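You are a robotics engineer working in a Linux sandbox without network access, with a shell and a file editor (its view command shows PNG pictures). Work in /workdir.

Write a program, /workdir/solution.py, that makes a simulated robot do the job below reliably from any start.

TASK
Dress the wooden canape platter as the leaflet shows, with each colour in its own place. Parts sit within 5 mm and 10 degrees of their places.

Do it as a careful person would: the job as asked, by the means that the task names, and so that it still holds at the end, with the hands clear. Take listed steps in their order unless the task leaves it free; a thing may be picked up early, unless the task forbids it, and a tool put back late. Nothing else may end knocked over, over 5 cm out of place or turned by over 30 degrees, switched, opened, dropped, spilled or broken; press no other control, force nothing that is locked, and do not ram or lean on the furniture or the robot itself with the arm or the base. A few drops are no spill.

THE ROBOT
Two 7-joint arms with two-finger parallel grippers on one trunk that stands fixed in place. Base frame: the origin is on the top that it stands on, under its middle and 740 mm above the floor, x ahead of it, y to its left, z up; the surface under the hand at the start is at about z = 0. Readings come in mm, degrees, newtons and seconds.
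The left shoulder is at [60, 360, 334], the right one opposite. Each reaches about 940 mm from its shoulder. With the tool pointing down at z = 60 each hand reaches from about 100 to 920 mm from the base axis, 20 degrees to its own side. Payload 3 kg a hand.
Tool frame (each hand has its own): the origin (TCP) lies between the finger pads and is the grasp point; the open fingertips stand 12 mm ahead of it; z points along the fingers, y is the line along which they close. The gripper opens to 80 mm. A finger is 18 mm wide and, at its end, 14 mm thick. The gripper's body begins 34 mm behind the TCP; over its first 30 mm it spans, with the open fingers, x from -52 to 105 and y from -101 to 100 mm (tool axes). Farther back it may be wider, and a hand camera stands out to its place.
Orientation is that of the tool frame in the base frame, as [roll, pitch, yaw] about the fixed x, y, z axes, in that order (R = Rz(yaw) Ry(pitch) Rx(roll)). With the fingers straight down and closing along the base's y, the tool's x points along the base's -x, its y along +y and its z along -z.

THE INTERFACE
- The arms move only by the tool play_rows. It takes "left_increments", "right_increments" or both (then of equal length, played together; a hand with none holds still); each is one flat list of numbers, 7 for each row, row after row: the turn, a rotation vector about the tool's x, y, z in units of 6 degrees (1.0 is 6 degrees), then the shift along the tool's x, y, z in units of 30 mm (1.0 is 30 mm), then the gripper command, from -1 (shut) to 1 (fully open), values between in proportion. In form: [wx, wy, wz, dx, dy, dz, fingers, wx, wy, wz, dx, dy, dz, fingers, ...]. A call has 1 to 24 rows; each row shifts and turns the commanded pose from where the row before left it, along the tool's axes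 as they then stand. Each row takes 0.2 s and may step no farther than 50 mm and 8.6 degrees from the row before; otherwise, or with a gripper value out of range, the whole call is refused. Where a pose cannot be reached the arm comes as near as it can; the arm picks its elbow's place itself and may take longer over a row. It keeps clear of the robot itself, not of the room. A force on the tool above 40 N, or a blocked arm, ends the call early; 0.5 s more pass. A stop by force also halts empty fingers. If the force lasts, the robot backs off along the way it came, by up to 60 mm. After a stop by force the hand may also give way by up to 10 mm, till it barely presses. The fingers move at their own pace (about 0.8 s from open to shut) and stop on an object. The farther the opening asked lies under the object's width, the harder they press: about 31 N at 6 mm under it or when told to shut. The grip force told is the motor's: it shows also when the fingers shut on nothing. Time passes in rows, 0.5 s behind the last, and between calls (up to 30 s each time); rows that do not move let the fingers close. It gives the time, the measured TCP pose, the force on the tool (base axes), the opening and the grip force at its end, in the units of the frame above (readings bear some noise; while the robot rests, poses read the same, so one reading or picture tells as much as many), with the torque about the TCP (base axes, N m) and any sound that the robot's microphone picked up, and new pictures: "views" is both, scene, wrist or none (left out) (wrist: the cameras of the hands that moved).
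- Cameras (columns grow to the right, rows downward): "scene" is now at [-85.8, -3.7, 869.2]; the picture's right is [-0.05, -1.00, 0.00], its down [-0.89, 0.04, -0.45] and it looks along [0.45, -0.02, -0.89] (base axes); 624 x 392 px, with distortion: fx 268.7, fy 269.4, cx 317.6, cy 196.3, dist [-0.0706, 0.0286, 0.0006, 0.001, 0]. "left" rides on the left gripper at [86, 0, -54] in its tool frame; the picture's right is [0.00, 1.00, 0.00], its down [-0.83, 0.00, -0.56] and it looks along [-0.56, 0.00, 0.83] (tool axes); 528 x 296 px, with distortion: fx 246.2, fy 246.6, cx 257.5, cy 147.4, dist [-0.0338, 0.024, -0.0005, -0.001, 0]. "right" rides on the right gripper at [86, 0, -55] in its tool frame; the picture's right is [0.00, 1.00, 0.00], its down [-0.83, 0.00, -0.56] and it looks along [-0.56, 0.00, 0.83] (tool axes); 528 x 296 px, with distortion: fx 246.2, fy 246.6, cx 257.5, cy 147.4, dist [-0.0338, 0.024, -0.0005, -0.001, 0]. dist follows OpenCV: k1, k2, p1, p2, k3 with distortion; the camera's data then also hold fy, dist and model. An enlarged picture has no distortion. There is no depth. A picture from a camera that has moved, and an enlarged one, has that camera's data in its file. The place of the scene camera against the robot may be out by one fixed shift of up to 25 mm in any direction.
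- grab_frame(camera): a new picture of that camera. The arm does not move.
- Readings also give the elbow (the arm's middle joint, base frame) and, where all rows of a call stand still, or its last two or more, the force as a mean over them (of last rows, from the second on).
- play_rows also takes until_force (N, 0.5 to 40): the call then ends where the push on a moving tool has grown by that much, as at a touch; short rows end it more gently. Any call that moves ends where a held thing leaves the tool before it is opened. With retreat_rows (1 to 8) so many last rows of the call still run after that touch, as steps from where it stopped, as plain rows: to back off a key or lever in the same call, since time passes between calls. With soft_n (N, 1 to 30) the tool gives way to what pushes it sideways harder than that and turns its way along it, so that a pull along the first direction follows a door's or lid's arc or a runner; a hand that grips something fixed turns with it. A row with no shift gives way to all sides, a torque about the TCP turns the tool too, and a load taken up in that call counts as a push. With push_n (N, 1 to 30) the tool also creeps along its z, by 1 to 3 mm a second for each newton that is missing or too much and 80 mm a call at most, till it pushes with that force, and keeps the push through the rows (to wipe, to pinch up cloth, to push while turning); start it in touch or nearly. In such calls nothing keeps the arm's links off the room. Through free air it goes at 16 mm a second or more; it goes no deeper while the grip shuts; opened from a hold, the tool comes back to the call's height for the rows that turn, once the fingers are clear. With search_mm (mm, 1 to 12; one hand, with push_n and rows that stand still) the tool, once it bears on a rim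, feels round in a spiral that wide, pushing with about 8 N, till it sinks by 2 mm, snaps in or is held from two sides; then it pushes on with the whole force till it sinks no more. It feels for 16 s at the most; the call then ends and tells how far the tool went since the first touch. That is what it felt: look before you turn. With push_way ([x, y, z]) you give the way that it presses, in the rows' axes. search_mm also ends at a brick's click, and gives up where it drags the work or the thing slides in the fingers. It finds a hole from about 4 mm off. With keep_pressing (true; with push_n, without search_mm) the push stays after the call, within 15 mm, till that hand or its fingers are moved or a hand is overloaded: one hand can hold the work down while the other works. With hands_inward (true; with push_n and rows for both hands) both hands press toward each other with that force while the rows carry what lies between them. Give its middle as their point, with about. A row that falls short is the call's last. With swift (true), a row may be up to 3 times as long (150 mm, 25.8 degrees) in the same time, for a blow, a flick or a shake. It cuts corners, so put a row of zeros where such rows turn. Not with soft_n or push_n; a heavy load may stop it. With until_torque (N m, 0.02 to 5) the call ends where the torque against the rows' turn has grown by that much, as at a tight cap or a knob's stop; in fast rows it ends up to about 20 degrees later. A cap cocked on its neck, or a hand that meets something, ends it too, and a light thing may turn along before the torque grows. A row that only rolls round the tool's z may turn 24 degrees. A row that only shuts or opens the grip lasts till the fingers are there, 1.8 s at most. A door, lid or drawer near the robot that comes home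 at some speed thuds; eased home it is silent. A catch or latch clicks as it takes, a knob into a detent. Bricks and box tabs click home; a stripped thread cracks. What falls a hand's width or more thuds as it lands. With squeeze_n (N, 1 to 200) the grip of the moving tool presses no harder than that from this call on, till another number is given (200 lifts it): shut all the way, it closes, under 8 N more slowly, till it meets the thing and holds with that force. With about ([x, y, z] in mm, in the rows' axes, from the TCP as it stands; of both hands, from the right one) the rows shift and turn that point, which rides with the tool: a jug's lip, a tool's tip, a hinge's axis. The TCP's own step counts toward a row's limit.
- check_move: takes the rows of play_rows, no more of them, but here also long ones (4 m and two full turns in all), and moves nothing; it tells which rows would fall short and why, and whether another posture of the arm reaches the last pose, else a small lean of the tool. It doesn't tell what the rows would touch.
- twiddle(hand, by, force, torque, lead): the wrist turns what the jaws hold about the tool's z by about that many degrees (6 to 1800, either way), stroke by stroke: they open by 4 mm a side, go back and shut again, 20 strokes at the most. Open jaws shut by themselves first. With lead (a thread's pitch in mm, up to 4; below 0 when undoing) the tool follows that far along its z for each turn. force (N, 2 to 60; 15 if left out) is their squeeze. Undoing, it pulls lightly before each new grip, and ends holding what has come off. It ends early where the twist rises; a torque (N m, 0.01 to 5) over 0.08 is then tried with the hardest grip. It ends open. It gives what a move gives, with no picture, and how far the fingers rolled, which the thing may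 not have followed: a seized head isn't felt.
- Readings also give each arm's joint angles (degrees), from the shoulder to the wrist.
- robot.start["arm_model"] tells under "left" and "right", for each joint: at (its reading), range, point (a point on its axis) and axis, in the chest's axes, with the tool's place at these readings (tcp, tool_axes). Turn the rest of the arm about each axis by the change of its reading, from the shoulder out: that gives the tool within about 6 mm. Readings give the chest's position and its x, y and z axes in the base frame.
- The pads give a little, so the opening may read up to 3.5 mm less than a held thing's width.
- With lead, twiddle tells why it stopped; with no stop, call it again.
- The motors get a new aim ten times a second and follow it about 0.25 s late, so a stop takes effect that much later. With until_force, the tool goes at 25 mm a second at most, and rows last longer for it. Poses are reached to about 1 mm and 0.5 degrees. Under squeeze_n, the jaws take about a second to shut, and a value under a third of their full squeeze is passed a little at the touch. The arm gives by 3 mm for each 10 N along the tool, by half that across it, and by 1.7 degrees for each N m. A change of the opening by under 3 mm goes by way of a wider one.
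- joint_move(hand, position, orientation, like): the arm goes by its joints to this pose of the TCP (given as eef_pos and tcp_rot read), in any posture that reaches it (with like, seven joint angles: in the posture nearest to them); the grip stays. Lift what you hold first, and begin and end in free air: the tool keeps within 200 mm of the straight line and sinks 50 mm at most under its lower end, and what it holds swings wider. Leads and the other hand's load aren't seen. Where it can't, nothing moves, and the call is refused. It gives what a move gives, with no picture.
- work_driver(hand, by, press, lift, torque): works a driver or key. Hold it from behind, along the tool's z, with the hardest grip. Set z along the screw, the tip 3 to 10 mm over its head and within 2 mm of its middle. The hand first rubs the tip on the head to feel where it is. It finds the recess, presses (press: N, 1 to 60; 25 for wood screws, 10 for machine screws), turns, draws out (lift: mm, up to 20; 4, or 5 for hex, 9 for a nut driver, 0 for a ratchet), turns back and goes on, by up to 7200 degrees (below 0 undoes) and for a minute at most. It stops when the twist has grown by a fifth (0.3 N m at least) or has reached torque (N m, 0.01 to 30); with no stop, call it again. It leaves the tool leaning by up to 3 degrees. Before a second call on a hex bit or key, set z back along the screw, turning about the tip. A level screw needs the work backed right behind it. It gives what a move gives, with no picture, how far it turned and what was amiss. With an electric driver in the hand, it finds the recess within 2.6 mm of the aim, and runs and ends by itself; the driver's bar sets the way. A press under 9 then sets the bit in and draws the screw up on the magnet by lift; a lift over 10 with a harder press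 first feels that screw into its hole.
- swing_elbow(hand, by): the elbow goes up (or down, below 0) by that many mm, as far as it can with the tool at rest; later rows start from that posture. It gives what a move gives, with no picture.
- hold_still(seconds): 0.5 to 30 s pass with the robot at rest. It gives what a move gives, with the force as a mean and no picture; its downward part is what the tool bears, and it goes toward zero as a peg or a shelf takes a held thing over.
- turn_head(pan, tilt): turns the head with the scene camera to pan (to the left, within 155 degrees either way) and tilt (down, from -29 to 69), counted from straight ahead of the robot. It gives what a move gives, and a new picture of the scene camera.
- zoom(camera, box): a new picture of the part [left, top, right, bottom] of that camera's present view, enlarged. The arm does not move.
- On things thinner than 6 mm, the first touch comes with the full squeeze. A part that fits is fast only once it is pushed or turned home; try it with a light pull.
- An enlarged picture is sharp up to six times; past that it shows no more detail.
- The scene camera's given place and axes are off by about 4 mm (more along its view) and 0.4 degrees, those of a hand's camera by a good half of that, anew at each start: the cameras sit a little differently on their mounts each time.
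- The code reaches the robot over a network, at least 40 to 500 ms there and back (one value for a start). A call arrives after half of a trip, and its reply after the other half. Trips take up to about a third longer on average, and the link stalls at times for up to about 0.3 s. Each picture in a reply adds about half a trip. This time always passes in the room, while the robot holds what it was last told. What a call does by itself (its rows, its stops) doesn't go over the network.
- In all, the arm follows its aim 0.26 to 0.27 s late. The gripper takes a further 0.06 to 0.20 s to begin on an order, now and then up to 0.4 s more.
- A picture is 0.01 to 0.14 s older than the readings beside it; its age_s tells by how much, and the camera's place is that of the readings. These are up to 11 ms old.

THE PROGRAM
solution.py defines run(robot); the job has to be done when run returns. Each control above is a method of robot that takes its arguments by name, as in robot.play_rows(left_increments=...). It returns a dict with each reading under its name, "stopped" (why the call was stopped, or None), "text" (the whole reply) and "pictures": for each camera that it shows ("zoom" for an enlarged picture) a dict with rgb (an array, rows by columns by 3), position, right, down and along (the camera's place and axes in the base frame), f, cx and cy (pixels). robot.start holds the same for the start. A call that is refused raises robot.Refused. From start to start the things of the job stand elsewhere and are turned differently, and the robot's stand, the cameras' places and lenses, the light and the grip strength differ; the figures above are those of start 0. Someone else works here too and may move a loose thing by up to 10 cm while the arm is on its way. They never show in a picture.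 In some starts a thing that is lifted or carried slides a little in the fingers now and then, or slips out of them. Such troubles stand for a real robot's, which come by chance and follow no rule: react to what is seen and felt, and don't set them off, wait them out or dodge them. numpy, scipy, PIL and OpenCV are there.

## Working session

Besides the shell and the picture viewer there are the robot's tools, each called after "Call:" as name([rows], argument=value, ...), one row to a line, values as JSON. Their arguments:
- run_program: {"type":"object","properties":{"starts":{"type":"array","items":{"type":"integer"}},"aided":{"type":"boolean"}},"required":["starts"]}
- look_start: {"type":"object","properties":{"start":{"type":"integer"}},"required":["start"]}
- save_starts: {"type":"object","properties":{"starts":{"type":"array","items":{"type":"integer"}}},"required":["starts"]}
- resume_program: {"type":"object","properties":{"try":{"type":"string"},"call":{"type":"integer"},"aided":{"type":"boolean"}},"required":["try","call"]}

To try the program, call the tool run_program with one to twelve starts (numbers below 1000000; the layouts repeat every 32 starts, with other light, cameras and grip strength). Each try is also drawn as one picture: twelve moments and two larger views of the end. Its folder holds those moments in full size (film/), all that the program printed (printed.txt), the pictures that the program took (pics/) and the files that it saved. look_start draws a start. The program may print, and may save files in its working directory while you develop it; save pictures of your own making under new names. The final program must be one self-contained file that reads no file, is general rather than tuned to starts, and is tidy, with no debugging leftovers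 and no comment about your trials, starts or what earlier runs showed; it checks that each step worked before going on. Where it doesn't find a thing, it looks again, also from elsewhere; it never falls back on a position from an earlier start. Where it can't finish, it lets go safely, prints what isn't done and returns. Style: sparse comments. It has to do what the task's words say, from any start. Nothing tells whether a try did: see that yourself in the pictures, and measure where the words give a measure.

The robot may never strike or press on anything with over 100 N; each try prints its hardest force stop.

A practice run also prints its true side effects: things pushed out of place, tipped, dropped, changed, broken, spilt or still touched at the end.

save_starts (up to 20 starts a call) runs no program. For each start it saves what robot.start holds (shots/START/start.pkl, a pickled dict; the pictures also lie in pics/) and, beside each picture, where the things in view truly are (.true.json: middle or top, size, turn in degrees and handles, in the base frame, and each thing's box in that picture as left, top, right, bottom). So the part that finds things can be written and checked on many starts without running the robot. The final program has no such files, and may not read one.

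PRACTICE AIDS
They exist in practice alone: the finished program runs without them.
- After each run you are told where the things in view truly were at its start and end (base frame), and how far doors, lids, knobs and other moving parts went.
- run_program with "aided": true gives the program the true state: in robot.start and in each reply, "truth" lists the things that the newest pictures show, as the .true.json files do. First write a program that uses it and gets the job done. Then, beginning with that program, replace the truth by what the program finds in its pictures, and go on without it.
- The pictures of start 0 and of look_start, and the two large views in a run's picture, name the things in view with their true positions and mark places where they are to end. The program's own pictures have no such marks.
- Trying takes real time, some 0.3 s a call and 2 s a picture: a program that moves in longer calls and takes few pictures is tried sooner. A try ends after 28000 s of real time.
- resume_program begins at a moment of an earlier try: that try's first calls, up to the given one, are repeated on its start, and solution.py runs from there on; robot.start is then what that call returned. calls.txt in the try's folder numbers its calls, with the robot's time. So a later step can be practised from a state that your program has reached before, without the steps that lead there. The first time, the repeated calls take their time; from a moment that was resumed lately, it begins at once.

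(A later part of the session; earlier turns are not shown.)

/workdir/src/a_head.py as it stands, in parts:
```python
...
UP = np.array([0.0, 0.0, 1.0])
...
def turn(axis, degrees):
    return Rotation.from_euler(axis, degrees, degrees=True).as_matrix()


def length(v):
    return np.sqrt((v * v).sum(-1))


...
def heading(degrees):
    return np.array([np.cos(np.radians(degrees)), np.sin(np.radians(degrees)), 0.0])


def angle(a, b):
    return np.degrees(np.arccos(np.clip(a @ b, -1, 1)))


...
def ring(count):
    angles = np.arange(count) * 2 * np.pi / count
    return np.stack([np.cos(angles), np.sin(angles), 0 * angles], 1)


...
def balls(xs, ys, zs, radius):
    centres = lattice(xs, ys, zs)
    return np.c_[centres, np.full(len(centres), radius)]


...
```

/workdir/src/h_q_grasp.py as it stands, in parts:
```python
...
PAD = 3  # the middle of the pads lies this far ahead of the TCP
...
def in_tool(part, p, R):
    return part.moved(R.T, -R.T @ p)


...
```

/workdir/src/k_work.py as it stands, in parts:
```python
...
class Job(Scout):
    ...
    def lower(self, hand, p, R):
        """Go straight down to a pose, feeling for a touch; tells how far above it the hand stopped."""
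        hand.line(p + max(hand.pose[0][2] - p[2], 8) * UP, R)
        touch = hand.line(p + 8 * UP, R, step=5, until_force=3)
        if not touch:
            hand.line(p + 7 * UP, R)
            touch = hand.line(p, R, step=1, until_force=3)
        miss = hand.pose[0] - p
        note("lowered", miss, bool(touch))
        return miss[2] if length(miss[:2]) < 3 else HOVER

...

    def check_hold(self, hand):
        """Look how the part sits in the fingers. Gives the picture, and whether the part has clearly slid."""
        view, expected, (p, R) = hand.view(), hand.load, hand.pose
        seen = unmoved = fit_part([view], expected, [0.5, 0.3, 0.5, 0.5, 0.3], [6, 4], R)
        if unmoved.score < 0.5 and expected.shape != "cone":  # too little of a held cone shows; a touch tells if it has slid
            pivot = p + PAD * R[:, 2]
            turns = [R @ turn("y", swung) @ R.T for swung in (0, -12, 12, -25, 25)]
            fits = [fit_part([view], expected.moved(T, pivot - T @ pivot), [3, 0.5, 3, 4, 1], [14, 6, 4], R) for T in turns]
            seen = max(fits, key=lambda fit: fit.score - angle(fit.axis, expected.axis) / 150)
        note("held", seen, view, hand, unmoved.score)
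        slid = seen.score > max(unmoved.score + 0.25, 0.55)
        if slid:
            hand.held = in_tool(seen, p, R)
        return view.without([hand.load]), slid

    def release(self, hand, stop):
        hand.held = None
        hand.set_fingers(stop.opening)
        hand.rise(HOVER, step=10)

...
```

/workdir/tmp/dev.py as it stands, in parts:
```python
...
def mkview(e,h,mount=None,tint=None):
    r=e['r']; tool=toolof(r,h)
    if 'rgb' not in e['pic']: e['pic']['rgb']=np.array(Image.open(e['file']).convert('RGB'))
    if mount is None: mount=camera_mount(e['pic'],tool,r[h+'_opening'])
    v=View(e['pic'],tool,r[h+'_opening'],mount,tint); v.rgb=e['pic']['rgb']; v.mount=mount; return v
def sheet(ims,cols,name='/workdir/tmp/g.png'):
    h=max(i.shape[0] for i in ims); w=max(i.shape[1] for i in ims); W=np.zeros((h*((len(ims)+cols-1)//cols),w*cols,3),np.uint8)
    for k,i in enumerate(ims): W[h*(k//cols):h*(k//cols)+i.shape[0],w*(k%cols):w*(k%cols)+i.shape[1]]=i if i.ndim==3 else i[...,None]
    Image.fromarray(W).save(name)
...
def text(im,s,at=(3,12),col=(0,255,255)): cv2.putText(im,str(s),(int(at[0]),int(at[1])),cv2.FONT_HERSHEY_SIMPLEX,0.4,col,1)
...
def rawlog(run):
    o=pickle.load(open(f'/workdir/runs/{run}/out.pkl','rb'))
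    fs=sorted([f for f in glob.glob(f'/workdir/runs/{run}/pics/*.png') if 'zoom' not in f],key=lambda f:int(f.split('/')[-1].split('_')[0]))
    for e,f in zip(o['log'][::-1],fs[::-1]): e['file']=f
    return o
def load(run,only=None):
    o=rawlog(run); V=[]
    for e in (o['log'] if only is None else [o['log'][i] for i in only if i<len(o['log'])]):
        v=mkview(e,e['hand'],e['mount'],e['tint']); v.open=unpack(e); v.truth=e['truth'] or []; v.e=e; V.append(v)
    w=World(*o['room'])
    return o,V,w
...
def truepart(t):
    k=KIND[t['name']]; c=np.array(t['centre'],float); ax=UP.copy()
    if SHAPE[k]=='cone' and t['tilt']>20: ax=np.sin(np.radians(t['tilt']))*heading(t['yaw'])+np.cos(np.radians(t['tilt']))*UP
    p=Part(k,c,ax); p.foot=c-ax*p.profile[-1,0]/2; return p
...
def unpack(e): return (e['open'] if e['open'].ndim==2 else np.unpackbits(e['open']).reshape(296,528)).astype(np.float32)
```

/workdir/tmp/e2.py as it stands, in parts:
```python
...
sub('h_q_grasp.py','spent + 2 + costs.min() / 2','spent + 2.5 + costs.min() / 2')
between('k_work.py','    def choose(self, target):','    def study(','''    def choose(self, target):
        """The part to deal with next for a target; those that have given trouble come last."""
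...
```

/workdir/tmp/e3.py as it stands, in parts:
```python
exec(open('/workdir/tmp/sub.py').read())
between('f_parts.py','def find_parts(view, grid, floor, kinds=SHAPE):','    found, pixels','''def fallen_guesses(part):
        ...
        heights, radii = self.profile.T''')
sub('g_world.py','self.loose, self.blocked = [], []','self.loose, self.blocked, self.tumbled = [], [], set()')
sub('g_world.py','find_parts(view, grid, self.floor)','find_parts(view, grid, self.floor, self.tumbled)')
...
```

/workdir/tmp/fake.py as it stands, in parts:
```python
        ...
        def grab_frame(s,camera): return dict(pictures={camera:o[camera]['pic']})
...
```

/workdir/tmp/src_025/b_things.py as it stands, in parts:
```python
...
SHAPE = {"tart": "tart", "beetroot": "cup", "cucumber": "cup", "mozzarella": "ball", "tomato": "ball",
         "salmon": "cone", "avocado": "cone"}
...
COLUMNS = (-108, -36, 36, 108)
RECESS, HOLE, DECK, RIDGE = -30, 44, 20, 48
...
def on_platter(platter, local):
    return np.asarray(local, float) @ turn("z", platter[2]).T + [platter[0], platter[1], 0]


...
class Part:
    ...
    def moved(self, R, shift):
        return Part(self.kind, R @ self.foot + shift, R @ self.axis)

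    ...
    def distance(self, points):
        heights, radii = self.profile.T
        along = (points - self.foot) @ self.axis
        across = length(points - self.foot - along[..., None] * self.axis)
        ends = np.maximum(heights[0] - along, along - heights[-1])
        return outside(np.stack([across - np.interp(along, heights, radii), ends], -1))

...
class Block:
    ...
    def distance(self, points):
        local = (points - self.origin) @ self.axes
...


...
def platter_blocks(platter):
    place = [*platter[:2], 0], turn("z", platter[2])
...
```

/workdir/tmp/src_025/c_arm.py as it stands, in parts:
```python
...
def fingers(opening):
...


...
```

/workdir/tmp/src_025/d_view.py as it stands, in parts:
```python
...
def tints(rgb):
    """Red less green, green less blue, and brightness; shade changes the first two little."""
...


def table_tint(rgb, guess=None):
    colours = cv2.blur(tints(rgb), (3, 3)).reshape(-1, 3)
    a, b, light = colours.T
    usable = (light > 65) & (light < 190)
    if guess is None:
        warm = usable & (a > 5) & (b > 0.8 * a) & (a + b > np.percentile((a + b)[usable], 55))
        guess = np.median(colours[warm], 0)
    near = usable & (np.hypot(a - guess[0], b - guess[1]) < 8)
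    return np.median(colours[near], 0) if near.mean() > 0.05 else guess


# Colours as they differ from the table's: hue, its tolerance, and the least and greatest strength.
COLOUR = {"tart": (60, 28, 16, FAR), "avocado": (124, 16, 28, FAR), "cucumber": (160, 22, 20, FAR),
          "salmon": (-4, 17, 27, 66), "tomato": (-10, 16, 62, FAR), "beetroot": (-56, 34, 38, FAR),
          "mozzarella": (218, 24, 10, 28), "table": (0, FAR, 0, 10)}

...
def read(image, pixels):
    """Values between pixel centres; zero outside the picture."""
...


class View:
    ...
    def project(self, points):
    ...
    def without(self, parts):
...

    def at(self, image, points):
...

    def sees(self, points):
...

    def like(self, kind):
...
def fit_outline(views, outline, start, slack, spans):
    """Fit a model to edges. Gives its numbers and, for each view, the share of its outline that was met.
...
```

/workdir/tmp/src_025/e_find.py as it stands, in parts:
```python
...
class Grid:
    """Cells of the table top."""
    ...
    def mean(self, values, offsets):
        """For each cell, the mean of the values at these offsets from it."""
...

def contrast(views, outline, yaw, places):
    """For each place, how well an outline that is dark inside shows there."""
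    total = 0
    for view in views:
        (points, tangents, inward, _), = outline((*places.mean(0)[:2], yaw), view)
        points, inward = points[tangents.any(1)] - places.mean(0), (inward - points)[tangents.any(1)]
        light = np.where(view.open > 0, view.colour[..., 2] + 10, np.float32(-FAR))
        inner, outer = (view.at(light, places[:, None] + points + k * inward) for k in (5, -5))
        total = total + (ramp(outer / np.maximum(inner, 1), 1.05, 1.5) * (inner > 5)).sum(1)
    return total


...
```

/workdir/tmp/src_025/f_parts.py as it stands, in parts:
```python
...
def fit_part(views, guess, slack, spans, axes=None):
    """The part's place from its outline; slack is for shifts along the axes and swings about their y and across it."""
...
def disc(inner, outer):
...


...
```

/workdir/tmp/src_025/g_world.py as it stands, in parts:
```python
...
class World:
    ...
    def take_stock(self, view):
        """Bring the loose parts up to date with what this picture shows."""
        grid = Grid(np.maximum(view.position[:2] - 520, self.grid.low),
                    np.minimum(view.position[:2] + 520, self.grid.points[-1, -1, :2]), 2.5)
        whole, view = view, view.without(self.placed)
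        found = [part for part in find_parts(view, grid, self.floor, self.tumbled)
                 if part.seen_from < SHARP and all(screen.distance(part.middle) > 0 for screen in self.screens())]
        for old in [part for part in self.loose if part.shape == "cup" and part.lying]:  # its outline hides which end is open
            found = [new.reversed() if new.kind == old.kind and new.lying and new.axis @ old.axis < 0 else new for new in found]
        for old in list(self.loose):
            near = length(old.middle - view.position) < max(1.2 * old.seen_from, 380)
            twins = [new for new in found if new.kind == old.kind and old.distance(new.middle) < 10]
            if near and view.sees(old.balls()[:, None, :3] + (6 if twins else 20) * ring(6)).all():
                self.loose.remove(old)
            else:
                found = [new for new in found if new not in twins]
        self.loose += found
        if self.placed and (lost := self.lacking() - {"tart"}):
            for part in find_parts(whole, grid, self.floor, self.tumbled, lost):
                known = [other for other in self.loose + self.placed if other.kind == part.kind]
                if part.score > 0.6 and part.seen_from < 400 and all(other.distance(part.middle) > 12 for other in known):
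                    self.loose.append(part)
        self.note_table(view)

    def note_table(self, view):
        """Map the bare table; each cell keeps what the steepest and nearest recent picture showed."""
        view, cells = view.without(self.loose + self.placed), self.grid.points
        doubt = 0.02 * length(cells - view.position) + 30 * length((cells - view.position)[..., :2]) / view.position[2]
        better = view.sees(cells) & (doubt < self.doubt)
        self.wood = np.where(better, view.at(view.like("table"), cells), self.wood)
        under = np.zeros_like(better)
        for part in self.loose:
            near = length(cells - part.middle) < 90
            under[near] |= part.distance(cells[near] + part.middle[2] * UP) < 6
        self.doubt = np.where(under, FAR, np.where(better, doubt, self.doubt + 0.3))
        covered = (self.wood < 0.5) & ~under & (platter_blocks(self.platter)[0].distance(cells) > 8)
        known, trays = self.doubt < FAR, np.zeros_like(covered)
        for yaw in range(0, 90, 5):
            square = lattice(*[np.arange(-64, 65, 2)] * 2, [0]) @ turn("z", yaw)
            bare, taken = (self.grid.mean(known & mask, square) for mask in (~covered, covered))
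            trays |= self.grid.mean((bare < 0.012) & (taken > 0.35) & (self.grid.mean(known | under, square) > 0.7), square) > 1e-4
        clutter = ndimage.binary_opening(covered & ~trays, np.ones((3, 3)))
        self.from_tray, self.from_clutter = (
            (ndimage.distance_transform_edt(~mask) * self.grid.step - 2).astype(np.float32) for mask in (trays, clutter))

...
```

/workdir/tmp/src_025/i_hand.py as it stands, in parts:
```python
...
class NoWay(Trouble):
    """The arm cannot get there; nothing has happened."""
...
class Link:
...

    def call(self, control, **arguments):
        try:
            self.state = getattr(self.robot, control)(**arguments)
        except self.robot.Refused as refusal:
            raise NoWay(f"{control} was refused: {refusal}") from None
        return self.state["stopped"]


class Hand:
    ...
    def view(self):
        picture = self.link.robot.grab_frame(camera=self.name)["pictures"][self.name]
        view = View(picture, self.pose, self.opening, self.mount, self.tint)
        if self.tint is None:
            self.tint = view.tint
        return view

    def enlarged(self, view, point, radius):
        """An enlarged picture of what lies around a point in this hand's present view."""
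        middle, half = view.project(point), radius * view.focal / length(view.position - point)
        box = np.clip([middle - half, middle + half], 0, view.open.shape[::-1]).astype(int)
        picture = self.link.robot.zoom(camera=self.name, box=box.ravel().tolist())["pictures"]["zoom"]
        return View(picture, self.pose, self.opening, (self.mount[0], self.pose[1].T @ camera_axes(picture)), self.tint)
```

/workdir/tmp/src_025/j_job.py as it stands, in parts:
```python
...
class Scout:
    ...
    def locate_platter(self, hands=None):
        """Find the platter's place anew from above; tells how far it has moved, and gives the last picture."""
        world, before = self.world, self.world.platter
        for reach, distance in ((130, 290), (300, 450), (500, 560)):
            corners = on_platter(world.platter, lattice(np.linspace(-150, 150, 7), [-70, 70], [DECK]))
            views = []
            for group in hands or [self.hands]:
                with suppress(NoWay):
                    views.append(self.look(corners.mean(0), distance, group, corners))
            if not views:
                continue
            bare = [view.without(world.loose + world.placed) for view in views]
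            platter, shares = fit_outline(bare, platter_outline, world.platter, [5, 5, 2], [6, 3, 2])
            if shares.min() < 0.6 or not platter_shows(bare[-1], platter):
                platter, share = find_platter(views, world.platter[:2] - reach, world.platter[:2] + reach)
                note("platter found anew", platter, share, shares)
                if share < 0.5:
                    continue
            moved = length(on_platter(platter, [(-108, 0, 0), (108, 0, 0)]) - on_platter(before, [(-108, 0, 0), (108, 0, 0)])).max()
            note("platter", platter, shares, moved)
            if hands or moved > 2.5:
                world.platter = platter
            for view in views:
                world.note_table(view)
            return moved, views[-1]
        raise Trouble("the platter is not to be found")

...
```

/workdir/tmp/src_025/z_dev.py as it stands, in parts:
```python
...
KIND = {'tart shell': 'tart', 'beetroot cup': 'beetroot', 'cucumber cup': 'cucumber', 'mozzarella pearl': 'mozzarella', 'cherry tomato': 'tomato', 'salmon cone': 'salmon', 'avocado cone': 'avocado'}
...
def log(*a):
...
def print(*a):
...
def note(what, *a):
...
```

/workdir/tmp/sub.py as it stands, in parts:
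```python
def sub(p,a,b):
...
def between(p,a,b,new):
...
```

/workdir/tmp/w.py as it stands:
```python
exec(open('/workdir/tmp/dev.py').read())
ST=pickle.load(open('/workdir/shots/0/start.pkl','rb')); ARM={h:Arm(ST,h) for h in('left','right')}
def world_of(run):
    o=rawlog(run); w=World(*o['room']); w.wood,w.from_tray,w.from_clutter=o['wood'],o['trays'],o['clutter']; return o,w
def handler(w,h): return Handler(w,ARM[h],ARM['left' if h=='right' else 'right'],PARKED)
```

View /workdir/tmp/g.png

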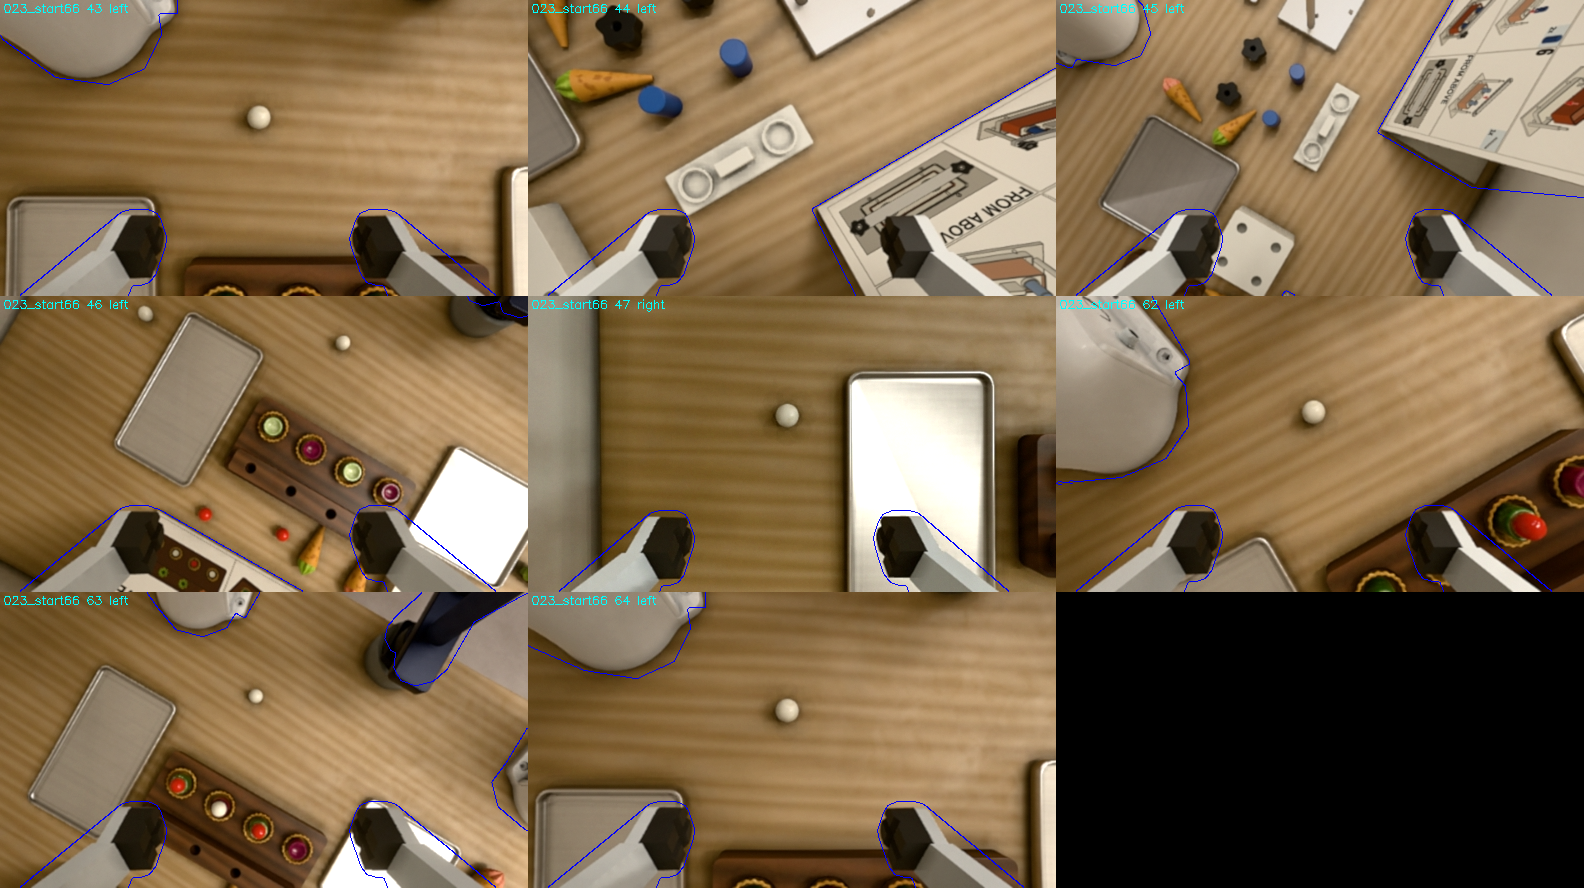

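```bash
cd /workdir; cat > tmp/t.py <<'E'
exec(open('/workdir/tmp/dev.py').read())
o,V,w=load('023_start66',[43,62,64,47])
ims=[]
for v in V:
    t=min([t for t in v.truth if 'mozz' in t['name']],key=lambda t:length(v.position-t['centre'])); c=np.array(t['centre'])
    grid=Grid(c[:2]-60,c[:2]+60,2.5); px=v.project(grid.points+14*UP); like=read(v.like('mozzarella')*v.open,px)
    b=grid.mean(like,disc(0,9))-grid.mean(like,disc(16,22))
    p=fit_part([v],truepart(t),[8,8,2,.5,.5],[6,2,2])
    col=v.at(v.colour,c+disc(0,8)); print(v.tint,b.max(),p.score,p.middle-c,'hue',np.percentile(np.degrees(np.arctan2(col[:,1],col[:,0]))%360,[10,50,90]),'str',np.percentile(np.hypot(col[:,0],col[:,1]),[10,50,90]))
    ims+= [v.rgb,(v.like('mozzarella')*255).astype(np.uint8),(v.like('table')*255).astype(np.uint8)]
sheet(ims,3)
E
python tmp/t.py
```

```text
[ 34.22  43.22 151.3 ] 0.6098103 1.0 [-1.58  0.23  0.13] hue [218.97 221.44 223.15] str [23.17 24.22 25.29]
[ 34.22  43.22 151.3 ] 0.45961058 1.0 [-1.12  0.44  0.1 ] hue [220.65 222.11 223.32] str [22.82 23.87 24.62]
[ 29.44  38.44 105.19] 0.99972767 1.0 [-1.36  0.44  0.59] hue [215.72 219.49 222.84] str [16.34 17.31 17.89]
[16.44 25.   73.26] 0.9210085 1.0 [-0.3   0.1   0.05] hue [209.41 215.06 218.08] str [10.93 11.94 12.7 ]
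```

View /workdir/tmp/g.png

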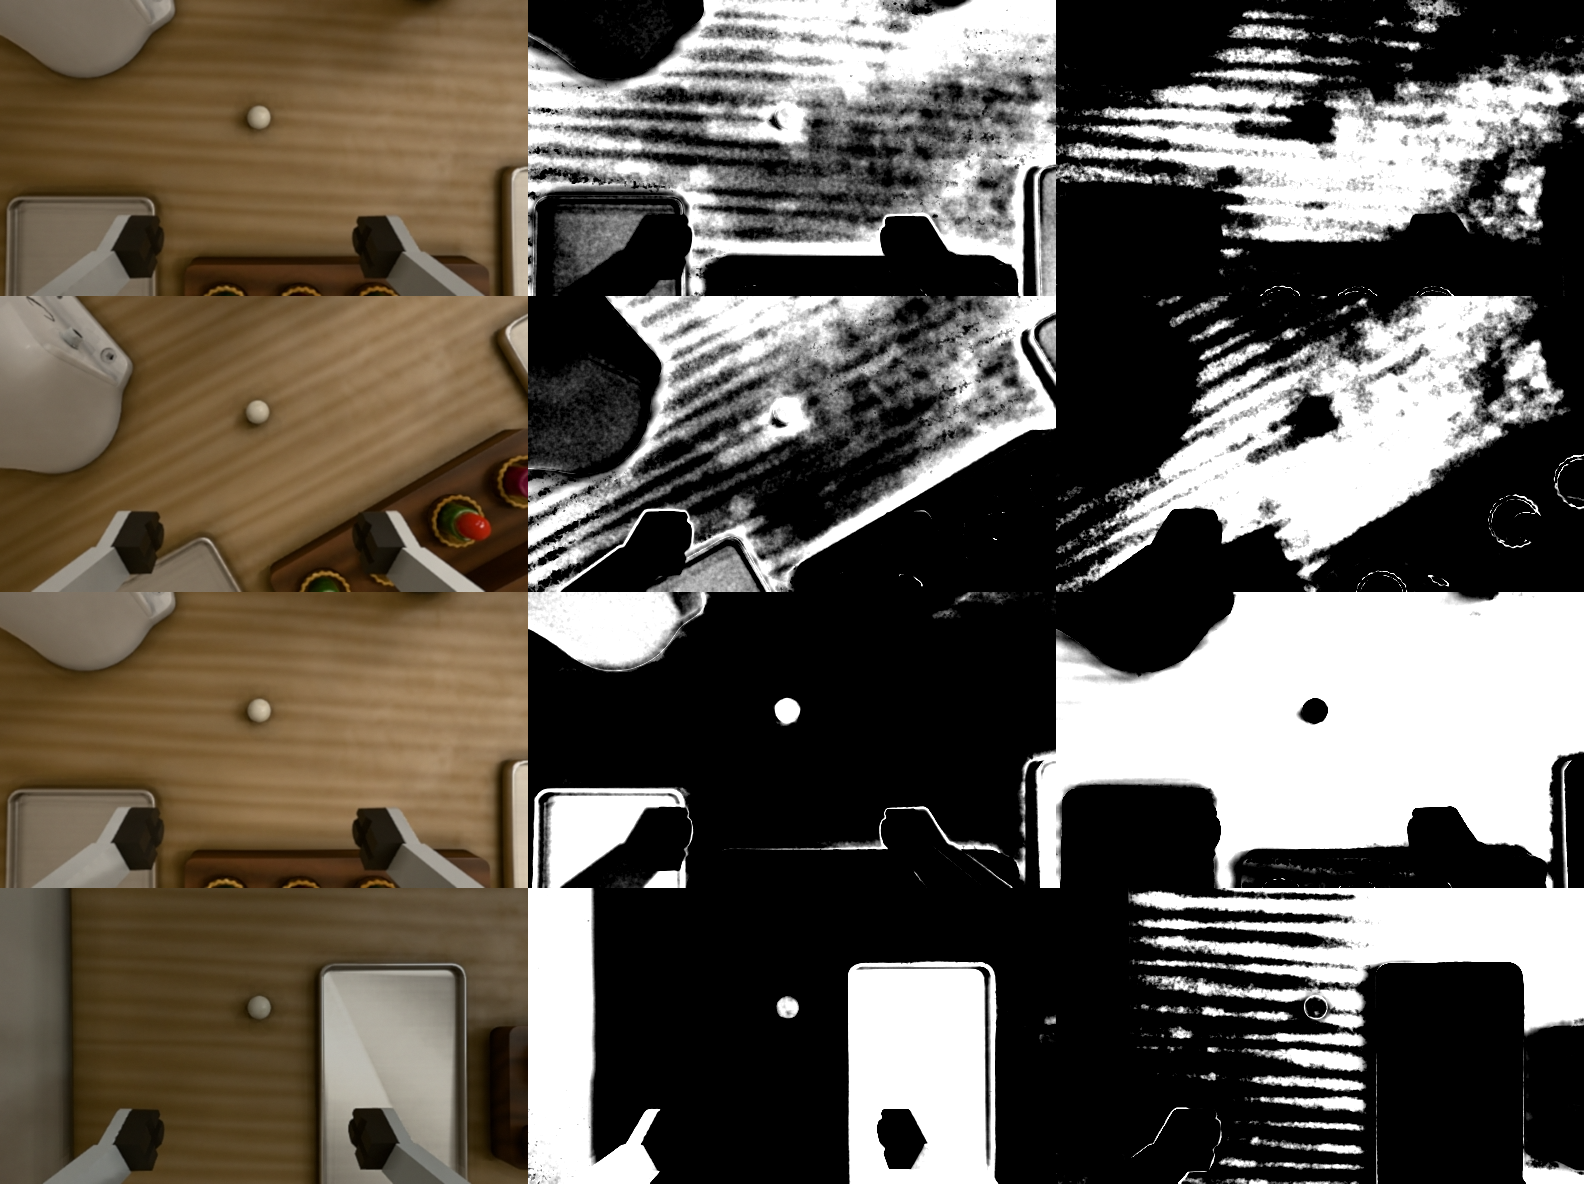

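```bash
cd /workdir; cat > tmp/t.py <<'E'
exec(open('/workdir/tmp/w.py').read())
def shift(rgb,guess,radii):
    colours = cv2.blur(tints(rgb), (3, 3))[::2,::2].reshape(-1, 3)
    colours=colours[(colours[:,2]>55)&(colours[:,2]<190)]
    for r in radii:
        near=length(colours[:,:2]-guess[:2])<r
        if near.sum()>1200: guess=np.median(colours[near],0)
    return guess
old=table_tint
M={'old':old,'a':lambda r,g:shift(r,g,(14,10,8)),'b':lambda r,g:shift(r,g,(16,12,10,8,8)),'c':lambda r,g:shift(r,g,(12,12,12,12))}
out=[]
for run in sorted(r.split('/')[-1] for r in glob.glob('/workdir/runs/023*')+glob.glob('/workdir/runs/025*')):
    o,w=world_of(run); bare=(w.from_tray>14)&(w.from_clutter>14)&(w.wood>0.5)&(platter_blocks(w.platter)[0].distance(w.grid.points)>25); cells=w.grid.points[bare][::3]
    for i in range(2,len(o['log']),2):
        e=o['log'][i]; row=[]
        for k,f in M.items():
            table_tint=f
            v=mkview(e,e['hand'],e['mount'],e['tint']); v.open=unpack(e)
            c=cells[v.sees(cells)&(length(cells-v.position)<500)]
            if len(c)<200: break
            wgt=1/length(c-v.position)**3
            row.append(np.average(v.at(v.like('table'),c)<0.5,weights=wgt))
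        else: out.append((run,i,row))
        e['pic'].pop('rgb',0)
a=np.array([r for _,_,r in out]); print(len(a),list(M)); print(a.mean(0)); print(np.percentile(a,[50,90,97,100],axis=0))
for run,i,r in out:
    if max(r)>0.3: print(run,i,np.array(r))
E
python tmp/t.py | tail -50
```

```text
023_start82 12 [0.6 0.6 0.6 0.6]
023_start82 16 [0.61 0.61 0.61 0.61]
023_start82 30 [0.39 0.41 0.41 0.41]
023_start82 34 [0.48 0.48 0.48 0.48]
023_start82 46 [0.69 0.28 0.28 0.28]
023_start82 50 [0.41 0.41 0.41 0.41]
023_start82 68 [0.6  0.15 0.15 0.15]
023_start82 74 [0.22 0.31 0.32 0.28]
023_start82 80 [0.35 0.35 0.35 0.35]
023_start82 84 [0.39 0.39 0.39 0.39]
023_start82 104 [0.19 0.33 0.34 0.28]
023_start83 52 [0.35 0.33 0.33 0.33]
023_start83 62 [0.3 0.3 0.3 0.3]
023_start83 74 [0.45 0.45 0.45 0.45]
023_start84 12 [0.64 0.6  0.6  0.59]
023_start84 14 [0.55 0.52 0.52 0.49]
023_start84 20 [0.43 0.42 0.42 0.42]
023_start84 22 [0.85 0.47 0.47 0.48]
023_start84 26 [0.42 0.42 0.42 0.42]
023_start84 28 [0.42 0.42 0.42 0.42]
023_start84 34 [0.44 0.43 0.43 0.43]
023_start84 36 [0.33 0.33 0.33 0.32]
023_start84 38 [0.35 0.26 0.25 0.24]
023_start84 40 [0.35 0.33 0.33 0.32]
023_start84 42 [0.36 0.35 0.35 0.32]
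023_start84 44 [0.38 0.36 0.36 0.34]
023_start84 54 [0.44 0.43 0.43 0.43]
023_start84 56 [0.44 0.44 0.44 0.44]
023_start84 70 [0.56 0.19 0.19 0.2 ]
023_start84 78 [0.44 0.44 0.44 0.44]
023_start84 80 [0.43 0.43 0.43 0.44]
023_start84 120 [0.68 0.61 0.63 0.6 ]
023_start84 124 [0.48 0.47 0.47 0.48]
023_start84 126 [0.37 0.32 0.32 0.32]
023_start84 158 [0.83 0.12 0.12 0.12]
023_start84 170 [0.38 0.34 0.34 0.34]
023_start84 176 [0.39 0.39 0.39 0.39]
023_start84 190 [0.33 0.33 0.33 0.33]
023_start84 196 [0.52 0.48 0.48 0.48]
023_start84 224 [0.33 0.33 0.33 0.33]
023_start84 234 [0.33 0.33 0.32 0.33]
023_start84 244 [0.36 0.36 0.36 0.36]
023_start84 272 [0.33 0.33 0.33 0.33]
023_start84 282 [0.32 0.32 0.32 0.32]
023_start84 292 [0.34 0.33 0.33 0.33]
023_start84 322 [0.32 0.32 0.32 0.32]
023_start84 332 [0.33 0.33 0.33 0.33]
025_start12 32 [0.33 0.26 0.26 0.26]
025_start2 38 [0.33 0.34 0.34 0.34]
025_start2 40 [0.34 0.34 0.34 0.34]
```

```bash
cd /workdir; cat > tmp/t2.py <<'E'
exec(open('/workdir/tmp/w.py').read())
def table_tint(rgb,guess,radii=(14,10,8)):
    colours = cv2.blur(tints(rgb), (3, 3))[::2,::2].reshape(-1, 3)
    colours=colours[(colours[:,2]>55)&(colours[:,2]<190)]
    for r in radii:
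        near=length(colours[:,:2]-guess[:2])<r
        if near.sum()>1200: guess=np.median(colours[near],0)
    return guess
ims=[]
for a in sys.argv[1:]:
    run,idx=a.split(':'); o=rawlog(run)
    for i in idx.split(','):
        e=o['log'][int(i)]; v=mkview(e,e['hand'],e['mount'],e['tint']); im=v.rgb.copy(); text(im,f'{a[:11]} {i} {v.tint.round()}')
        ims+=[cv2.resize(x,None,fx=.75,fy=.75) for x in (im,(v.like('table')*255).astype(np.uint8))]
sheet(ims,4)
E
python tmp/t2.py 023_start82:12,34,46,50,80 023_start84:12,120,196 023_start83:74,52
```

```text
(no output)
```

View /workdir/tmp/g.png

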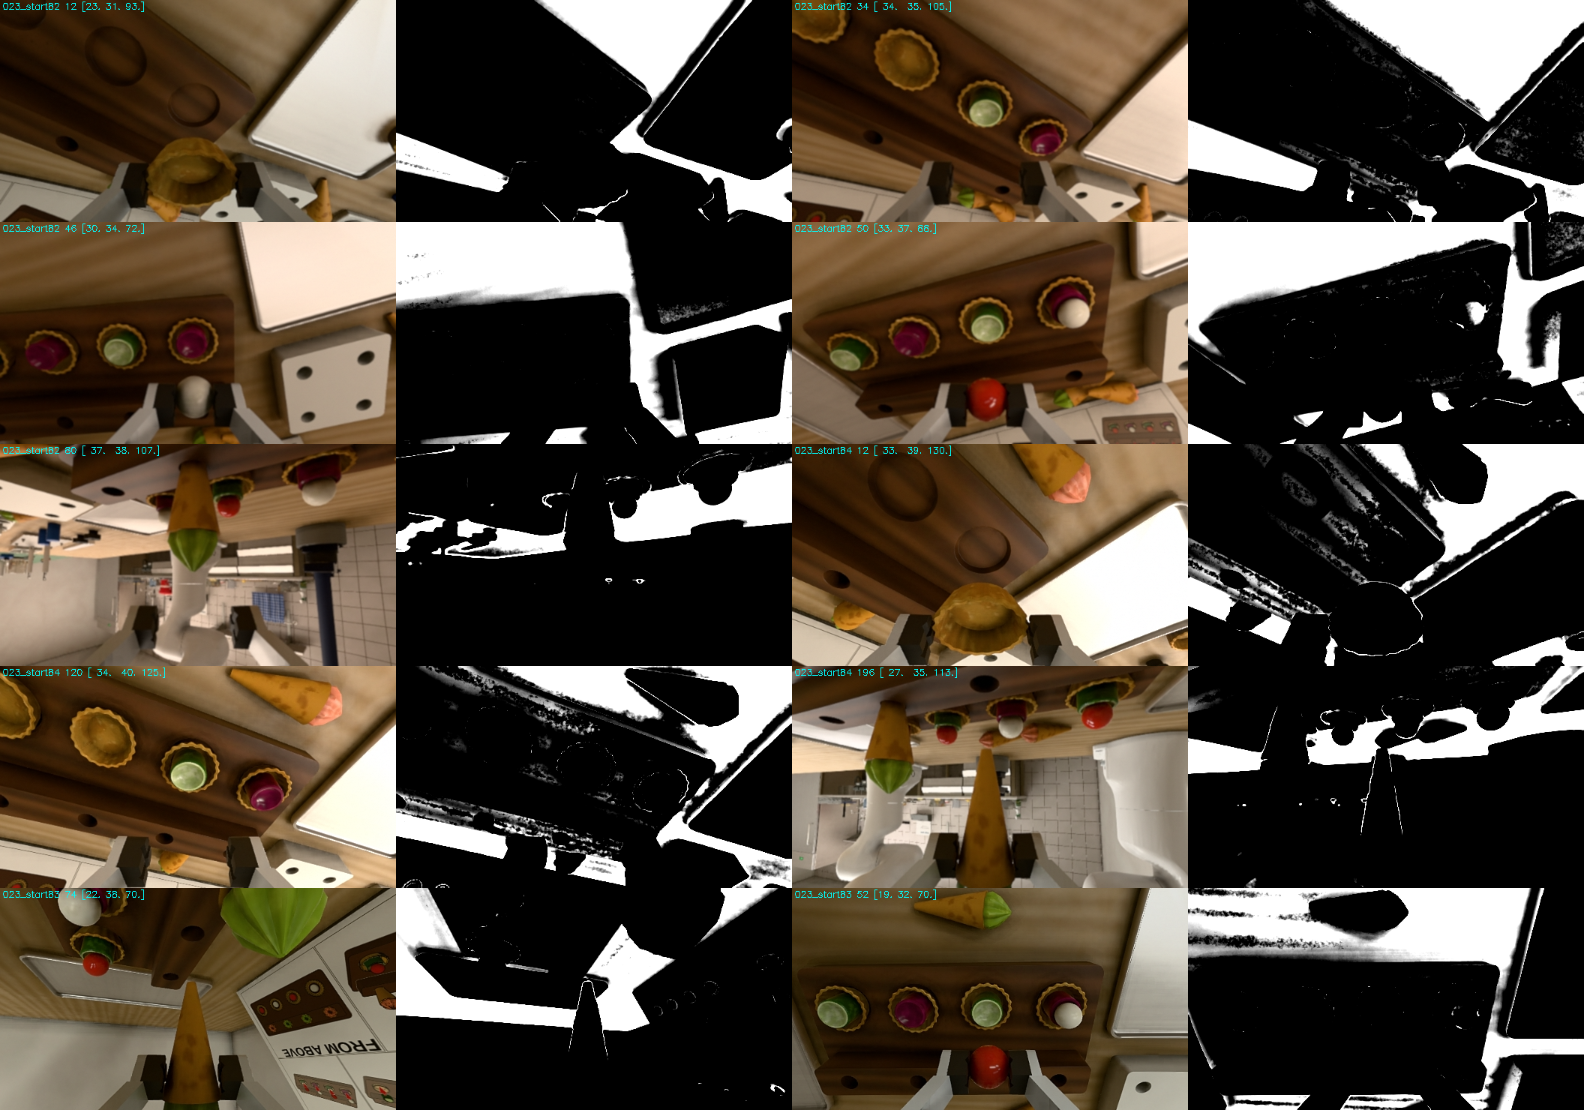

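```bash
cd /workdir; cat > tmp/t.py <<'E'
exec(open('/workdir/tmp/w.py').read())
def shift(rgb,guess,radii,lo=55):
    colours = cv2.blur(tints(rgb), (3, 3))[::2,::2].reshape(-1, 3)
    colours=colours[(colours[:,2]>lo)&(colours[:,2]<190)]
    for r in radii:
        near=length(colours[:,:2]-guess[:2])<r
        if near.sum()>1200: guess=np.median(colours[near],0)
    return guess
old=table_tint
M={'old':old,'a':lambda r,g:shift(r,g,(14,10,8)),'c':lambda r,g:shift(r,g,(12,12,12,12)),'d':lambda r,g:shift(r,g,(16,14,12,12),65)}
out=[]
for run in sorted(r.split('/')[-1] for r in glob.glob('/workdir/runs/023*')+glob.glob('/workdir/runs/025*')):
    if '84' in run: continue
    o,w=world_of(run); bare=(w.from_tray>14)&(w.from_clutter>14)&(w.wood>0.5)&(platter_blocks(w.platter)[0].distance(w.grid.points)>35); cells=w.grid.points[bare][::3]
    for i in range(2,len(o['log'])):
        e=o['log'][i]; row=[]; det=[]
        if e['pic']['position'][2]<200 or e['pic']['along'][2]>-0.7 or any(n[0] in('held','hover') for n in e['notes']): continue
        for k,f in M.items():
            table_tint=f
            v=mkview(e,e['hand'],e['mount'],e['tint']); v.open=unpack(e)
            c=cells[v.sees(cells)&(length(cells-v.position)<500)]
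            if len(c)<200: break
            wgt=1/length(c-v.position)**3
            row.append(np.average(v.at(v.like('table'),c)<0.5,weights=wgt))
            d=[]
            for t in e['truth'] or []:
                if t['name'] in KIND and SHAPE[KIND[t['name']]]!='cone' and t['centre'][2]<17:
                    c=np.array(t['centre'],float); kind=KIND[t['name']]
                    if length(c-v.position)<500 and v.sees(c+25*ring(8)).all():
                        r={'tart':24,'cup':14,'ball':11}[SHAPE[kind]]; L=v.like(kind)
                        d.append((kind,v.at(L,c+disc(0,int(.85*r))).mean()-v.at(L,c+disc(r+5,r+11)).mean()))
            det.append(d)
        else: out.append((run,i,row,det))
        e['pic'].pop('rgb',0)
a=np.array([r for _,_,r,_ in out]); print(len(a),list(M)); print(a.mean(0)); print(np.percentile(a,[50,90,97,100],axis=0))
for run,i,r,d in out:
    if max(r)>0.25: print(run,i,np.array(r))
for kind in SHAPE:
    s=np.array([[d[m][j][1] for m in range(len(M))] for *_,d in out for j in range(len(d[0])) if d[0][j][0]==kind])
    if len(s): print(kind,len(s),np.percentile(s,[0,3,10],axis=0).ravel())
E
python tmp/t.py | tail -60
```

```text
427 ['old', 'a', 'c', 'd']
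[0.07 0.07 0.07 0.07]
[[0.05 0.05 0.05 0.05]
 [0.15 0.15 0.16 0.16]
 [0.26 0.22 0.22 0.24]
 [0.46 0.46 0.46 0.47]]
023_start66 2 [0.46 0.19 0.19 0.19]
023_start66 3 [0.27 0.27 0.27 0.27]
023_start66 22 [0.46 0.46 0.46 0.47]
023_start66 25 [0.26 0.26 0.26 0.27]
023_start66 43 [0.42 0.   0.   0.  ]
023_start66 47 [0.16 0.08 0.09 0.3 ]
023_start75 13 [0.38 0.38 0.38 0.38]
023_start75 29 [0.26 0.26 0.26 0.26]
023_start75 35 [0.26 0.28 0.28 0.28]
023_start75 41 [0.26 0.27 0.27 0.27]
023_start76 39 [0.31 0.31 0.31 0.31]
023_start78 2 [0.35 0.34 0.34 0.35]
023_start78 22 [0.34 0.34 0.34 0.35]
023_start82 8 [0.27 0.27 0.27 0.27]
023_start82 31 [0.31 0.02 0.02 0.02]
023_start83 3 [0.29 0.28 0.29 0.29]
tart 129 [0.52 0.63 0.64 0.64 0.68 0.72 0.72 0.69 0.89 0.9  0.89 0.89]
beetroot 84 [0.69 0.69 0.69 0.69 0.71 0.71 0.71 0.71 0.8  0.8  0.8  0.8 ]
cucumber 92 [0.6  0.6  0.6  0.6  0.66 0.67 0.66 0.66 0.84 0.84 0.84 0.84]
mozzarella 123 [0.   0.   0.   0.   0.71 0.87 0.86 0.83 0.93 0.96 0.96 0.95]
tomato 149 [0.   0.   0.   0.   0.93 0.93 0.93 0.93 0.98 0.98 0.98 0.98]
```

```bash
cd /workdir; cat tmp/sub.py; cat > tmp/e.py <<'E'
exec(open('/workdir/tmp/sub.py').read())
between('d_view.py','def table_tint(','# Colours as they differ','''def table_tint(rgb, guess=None):
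    """The table's colour in this picture: the commonest one near the guess."""
    colours = cv2.blur(tints(rgb), (3, 3))[::2, ::2].reshape(-1, 3)
    a, b, light = colours.T
    if guess is None:
        usable = (light > 65) & (light < 190)
        guess = np.median(colours[usable & (a > 5) & (b > 0.8 * a) & (a + b > np.percentile((a + b)[usable], 55))], 0)
    for radius in (14, 12, 10):
        near = (light > 55) & (light < 190) & (np.hypot(a - guess[0], b - guess[1]) < radius)
        if near.mean() > 0.03:
            guess = np.median(colours[near], 0)
    return guess


''')
sub('g_world.py','''            if near and view.sees(old.balls()[:, None, :3] + (6 if twins else 20) * ring(6)).all():
''','''            in_sight = view.sees(old.balls()[:, None, :3] + (6 if twins else 20) * ring(6)).all()
            if near and (in_sight or any(new.score > 0.7 for new in twins)):
''')
sub('g_world.py','''        clutter = ndimage.binary_opening(covered & ~trays, np.ones((3, 3)))
''','''        trays &= covered | under | ~known
        clutter = ndimage.binary_opening(covered & ~trays, np.ones((3, 3)))
''')
sub('e_find.py','''def contrast(views''','''def refit_platter(views, platter):
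    """The platter's place near the one given, and how well it fits. Edges close by must not capture its ends."""
    tries = [(0, [6, 3, 2])] + [(along, [2, 2]) for along in (0, -5, 5)]
    fits = [fit_outline(views, platter_outline, platter + along * heading(platter[2]), [5, 5, 2], spans) for along, spans in tries]
    fitted, shares = max(fits, key=lambda fit: fit[1].mean() - min(length((fit[0] - platter)[:2]), 5) / 100)
    return fitted, shares.min()


def contrast(views''')
sub('j_job.py','''            platter, shares = fit_outline(bare, platter_outline, world.platter, [5, 5, 2], [6, 3, 2])
            if shares.min() < 0.6 or''','''            platter, share = refit_platter(bare, world.platter)
            if share < 0.6 or''')
sub('j_job.py','note("platter found anew", platter, share, shares)','note("platter found anew", platter, share)')
sub('j_job.py','note("platter", platter, shares, moved)','note("platter", platter, round(share, 2), moved)')
sub('k_work.py','step=5, until_force=3','step=2.5, until_force=3')
between('k_work.py','    def check_hold(','    def release(','''    def check_hold(self, hand):
        """Look how the part sits in the fingers. Gives the picture, and whether the part has slid."""
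        view, expected, (p, R) = hand.view(), hand.load, hand.pose
        plain = expected.shape in ("tart", "cup")
        seen = near = fit_part([view], expected, [2 if plain else 0.5, 0.3, 0.6, 0.5, 0.3], [6, 4, 4], R)
        if near.score < 0.5 and expected.shape != "cone":  # too little of a held cone shows; a touch tells if it has slid
            pivot = p + PAD * R[:, 2]
            turns = [R @ turn("y", swung) @ R.T for swung in (0, -12, 12, -25, 25)]
            fits = [fit_part([view], expected.moved(T, pivot - T @ pivot), [3, 0.5, 3, 4, 1], [14, 6, 4], R) for T in turns]
            seen = max(fits, key=lambda fit: fit.score - angle(fit.axis, expected.axis) / 150)
        note("held", seen, view, hand, near.score)
        slid = seen.score > max(near.score + 0.25, 0.55) or (plain and seen.score > 0.6 and length(seen.middle - expected.middle) > 1.5)
        if slid:
            hand.held = in_tool(seen, p, R)
        return view.without([hand.load]), slid

''')
sub('i_hand.py','''    def call(self, control, **arguments):
        try:
            self.state = getattr(self.robot, control)(**arguments)
        except self.robot.Refused as refusal:
            raise NoWay(f"{control} was refused: {refusal}") from None
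        return self.state["stopped"]
''','''    def ask(self, control, **arguments):
        try:
            return getattr(self.robot, control)(**arguments)
        except self.robot.Refused as refusal:
            raise NoWay(f"{control} was refused: {refusal}") from None

    def call(self, control, **arguments):
        self.state = self.ask(control, **arguments)
        return self.state["stopped"]
''')
sub('i_hand.py','self.link.robot.grab_frame(camera=self.name)','self.link.ask("grab_frame", camera=self.name)')
sub('i_hand.py','self.link.robot.zoom(camera=self.name,','self.link.ask("zoom", camera=self.name,')
E
python tmp/e.py; cat > tmp/t.py <<'E'
exec(open('/workdir/tmp/w.py').read())
import re
for run in sorted(r.split('/')[-1] for r in glob.glob('/workdir/runs/023*')):
    if '84' in run: continue
    o=rawlog(run); L=open(f'/workdir/runs/{run}/log.txt').read().split('\n'); prev=None; out=[]; placed={}
    for l in L:
        m=re.match(r'\[\d+s v(\d+)\] platter \[(.*?)\] \[[\d. ]+\] ([\d.]+)$',l)
        if not m: continue
        i=int(m[1]); pl=np.array(m[2].split(),float); e=o['log'][i]; T=[t for t in e['truth'] if 'platter' in t['name']]
        if prev is not None and T:
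            v=mkview(e,e['hand'],e['mount'],e['tint']); v.open=unpack(e)
            v=v.without([truepart(t) for t in e['truth'] if t['name'] in KIND]+[Part('salmon',on_platter(prev,(x,HOLE,22))) for x in COLUMNS if sum('cone' in t['name'] and t['centre'][2]==67 for t in e['truth'])>2])
            f,s=refit_platter([v],prev); c=np.array(T[0]['centre'][:2])
            out.append(f'{length(pl[:2]-c):.1f}>{length(f[:2]-c):.1f}({s:.2f})')
            if length(pl[:2]-c)<3: prev=pl
        else: prev=pl
    print(run,' '.join(out))
E
python tmp/t.py
```

```text
def sub(p,a,b):
    p='/workdir/src/'+p; s=open(p).read(); assert s.count(a)==1,(p,a,s.count(a)); open(p,'w').write(s.replace(a,b))
def between(p,a,b,new):
    p='/workdir/src/'+p; s=open(p).read(); i=s.index(a); j=s.index(b,i) if b else len(s); open(p,'w').write(s[:i]+new+s[j:])
023_start66 0.5>0.6(0.91) 0.7>0.7(0.94) 0.5>0.6(0.94) 0.4>0.4(0.95) 0.6>0.7(0.89) 0.8>0.8(0.81) 0.4>0.5(0.93)
023_start71 1.3>1.3(0.90) 1.3>1.3(0.98) 1.2>1.2(0.96)
023_start75 0.6>0.6(0.80) 1.2>1.1(0.83) 1.4>1.4(0.83) 0.9>0.8(0.83) 1.2>1.2(0.82) 1.2>1.1(0.83) 1.6>1.6(0.83) 1.3>1.2(0.83) 1.3>1.2(0.83) 4.5>6.6(0.79) 4.5>5.3(0.78) 4.8>4.9(0.78) 4.2>2.7(0.80) 4.6>5.3(0.78) 4.8>5.5(0.78)
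023_start76 1.4>1.4(0.87) 1.1>1.1(0.87) 1.6>1.6(0.89) 1.2>1.3(0.92) 0.8>0.7(0.76) 0.7>0.7(0.76)
023_start77 1.3>1.4(0.92) 1.0>1.0(0.90) 0.4>0.4(0.96) 0.4>0.3(0.96) 0.5>0.5(0.96) 0.4>0.4(1.00) 1.1>1.1(0.88)
023_start78 1.4>1.5(0.83) 1.3>1.4(0.85) 1.3>1.3(0.85) 1.1>1.1(0.86) 1.4>1.4(0.85) 1.5>1.5(0.86)
023_start79 0.4>0.4(0.92) 0.6>0.6(0.92) 0.3>0.4(0.93) 0.5>0.5(0.92) 0.4>0.5(0.83)
023_start80 1.4>1.4(0.81) 1.3>1.3(0.81) 1.2>1.3(0.79)
023_start81 1.1>1.0(0.99) 0.8>0.8(0.99) 1.1>1.1(0.95) 1.3>1.3(0.95) 1.2>1.2(0.95) 1.2>1.2(0.95) 0.7>0.6(0.85) 0.6>0.7(1.00)
023_start82 1.2>1.2(0.85) 1.4>1.4(0.83) 1.1>1.1(0.76)
023_start83 0.2>0.2(0.92) 0.5>0.5(0.90) 0.6>0.7(0.87) 0.4>0.4(0.93)
```

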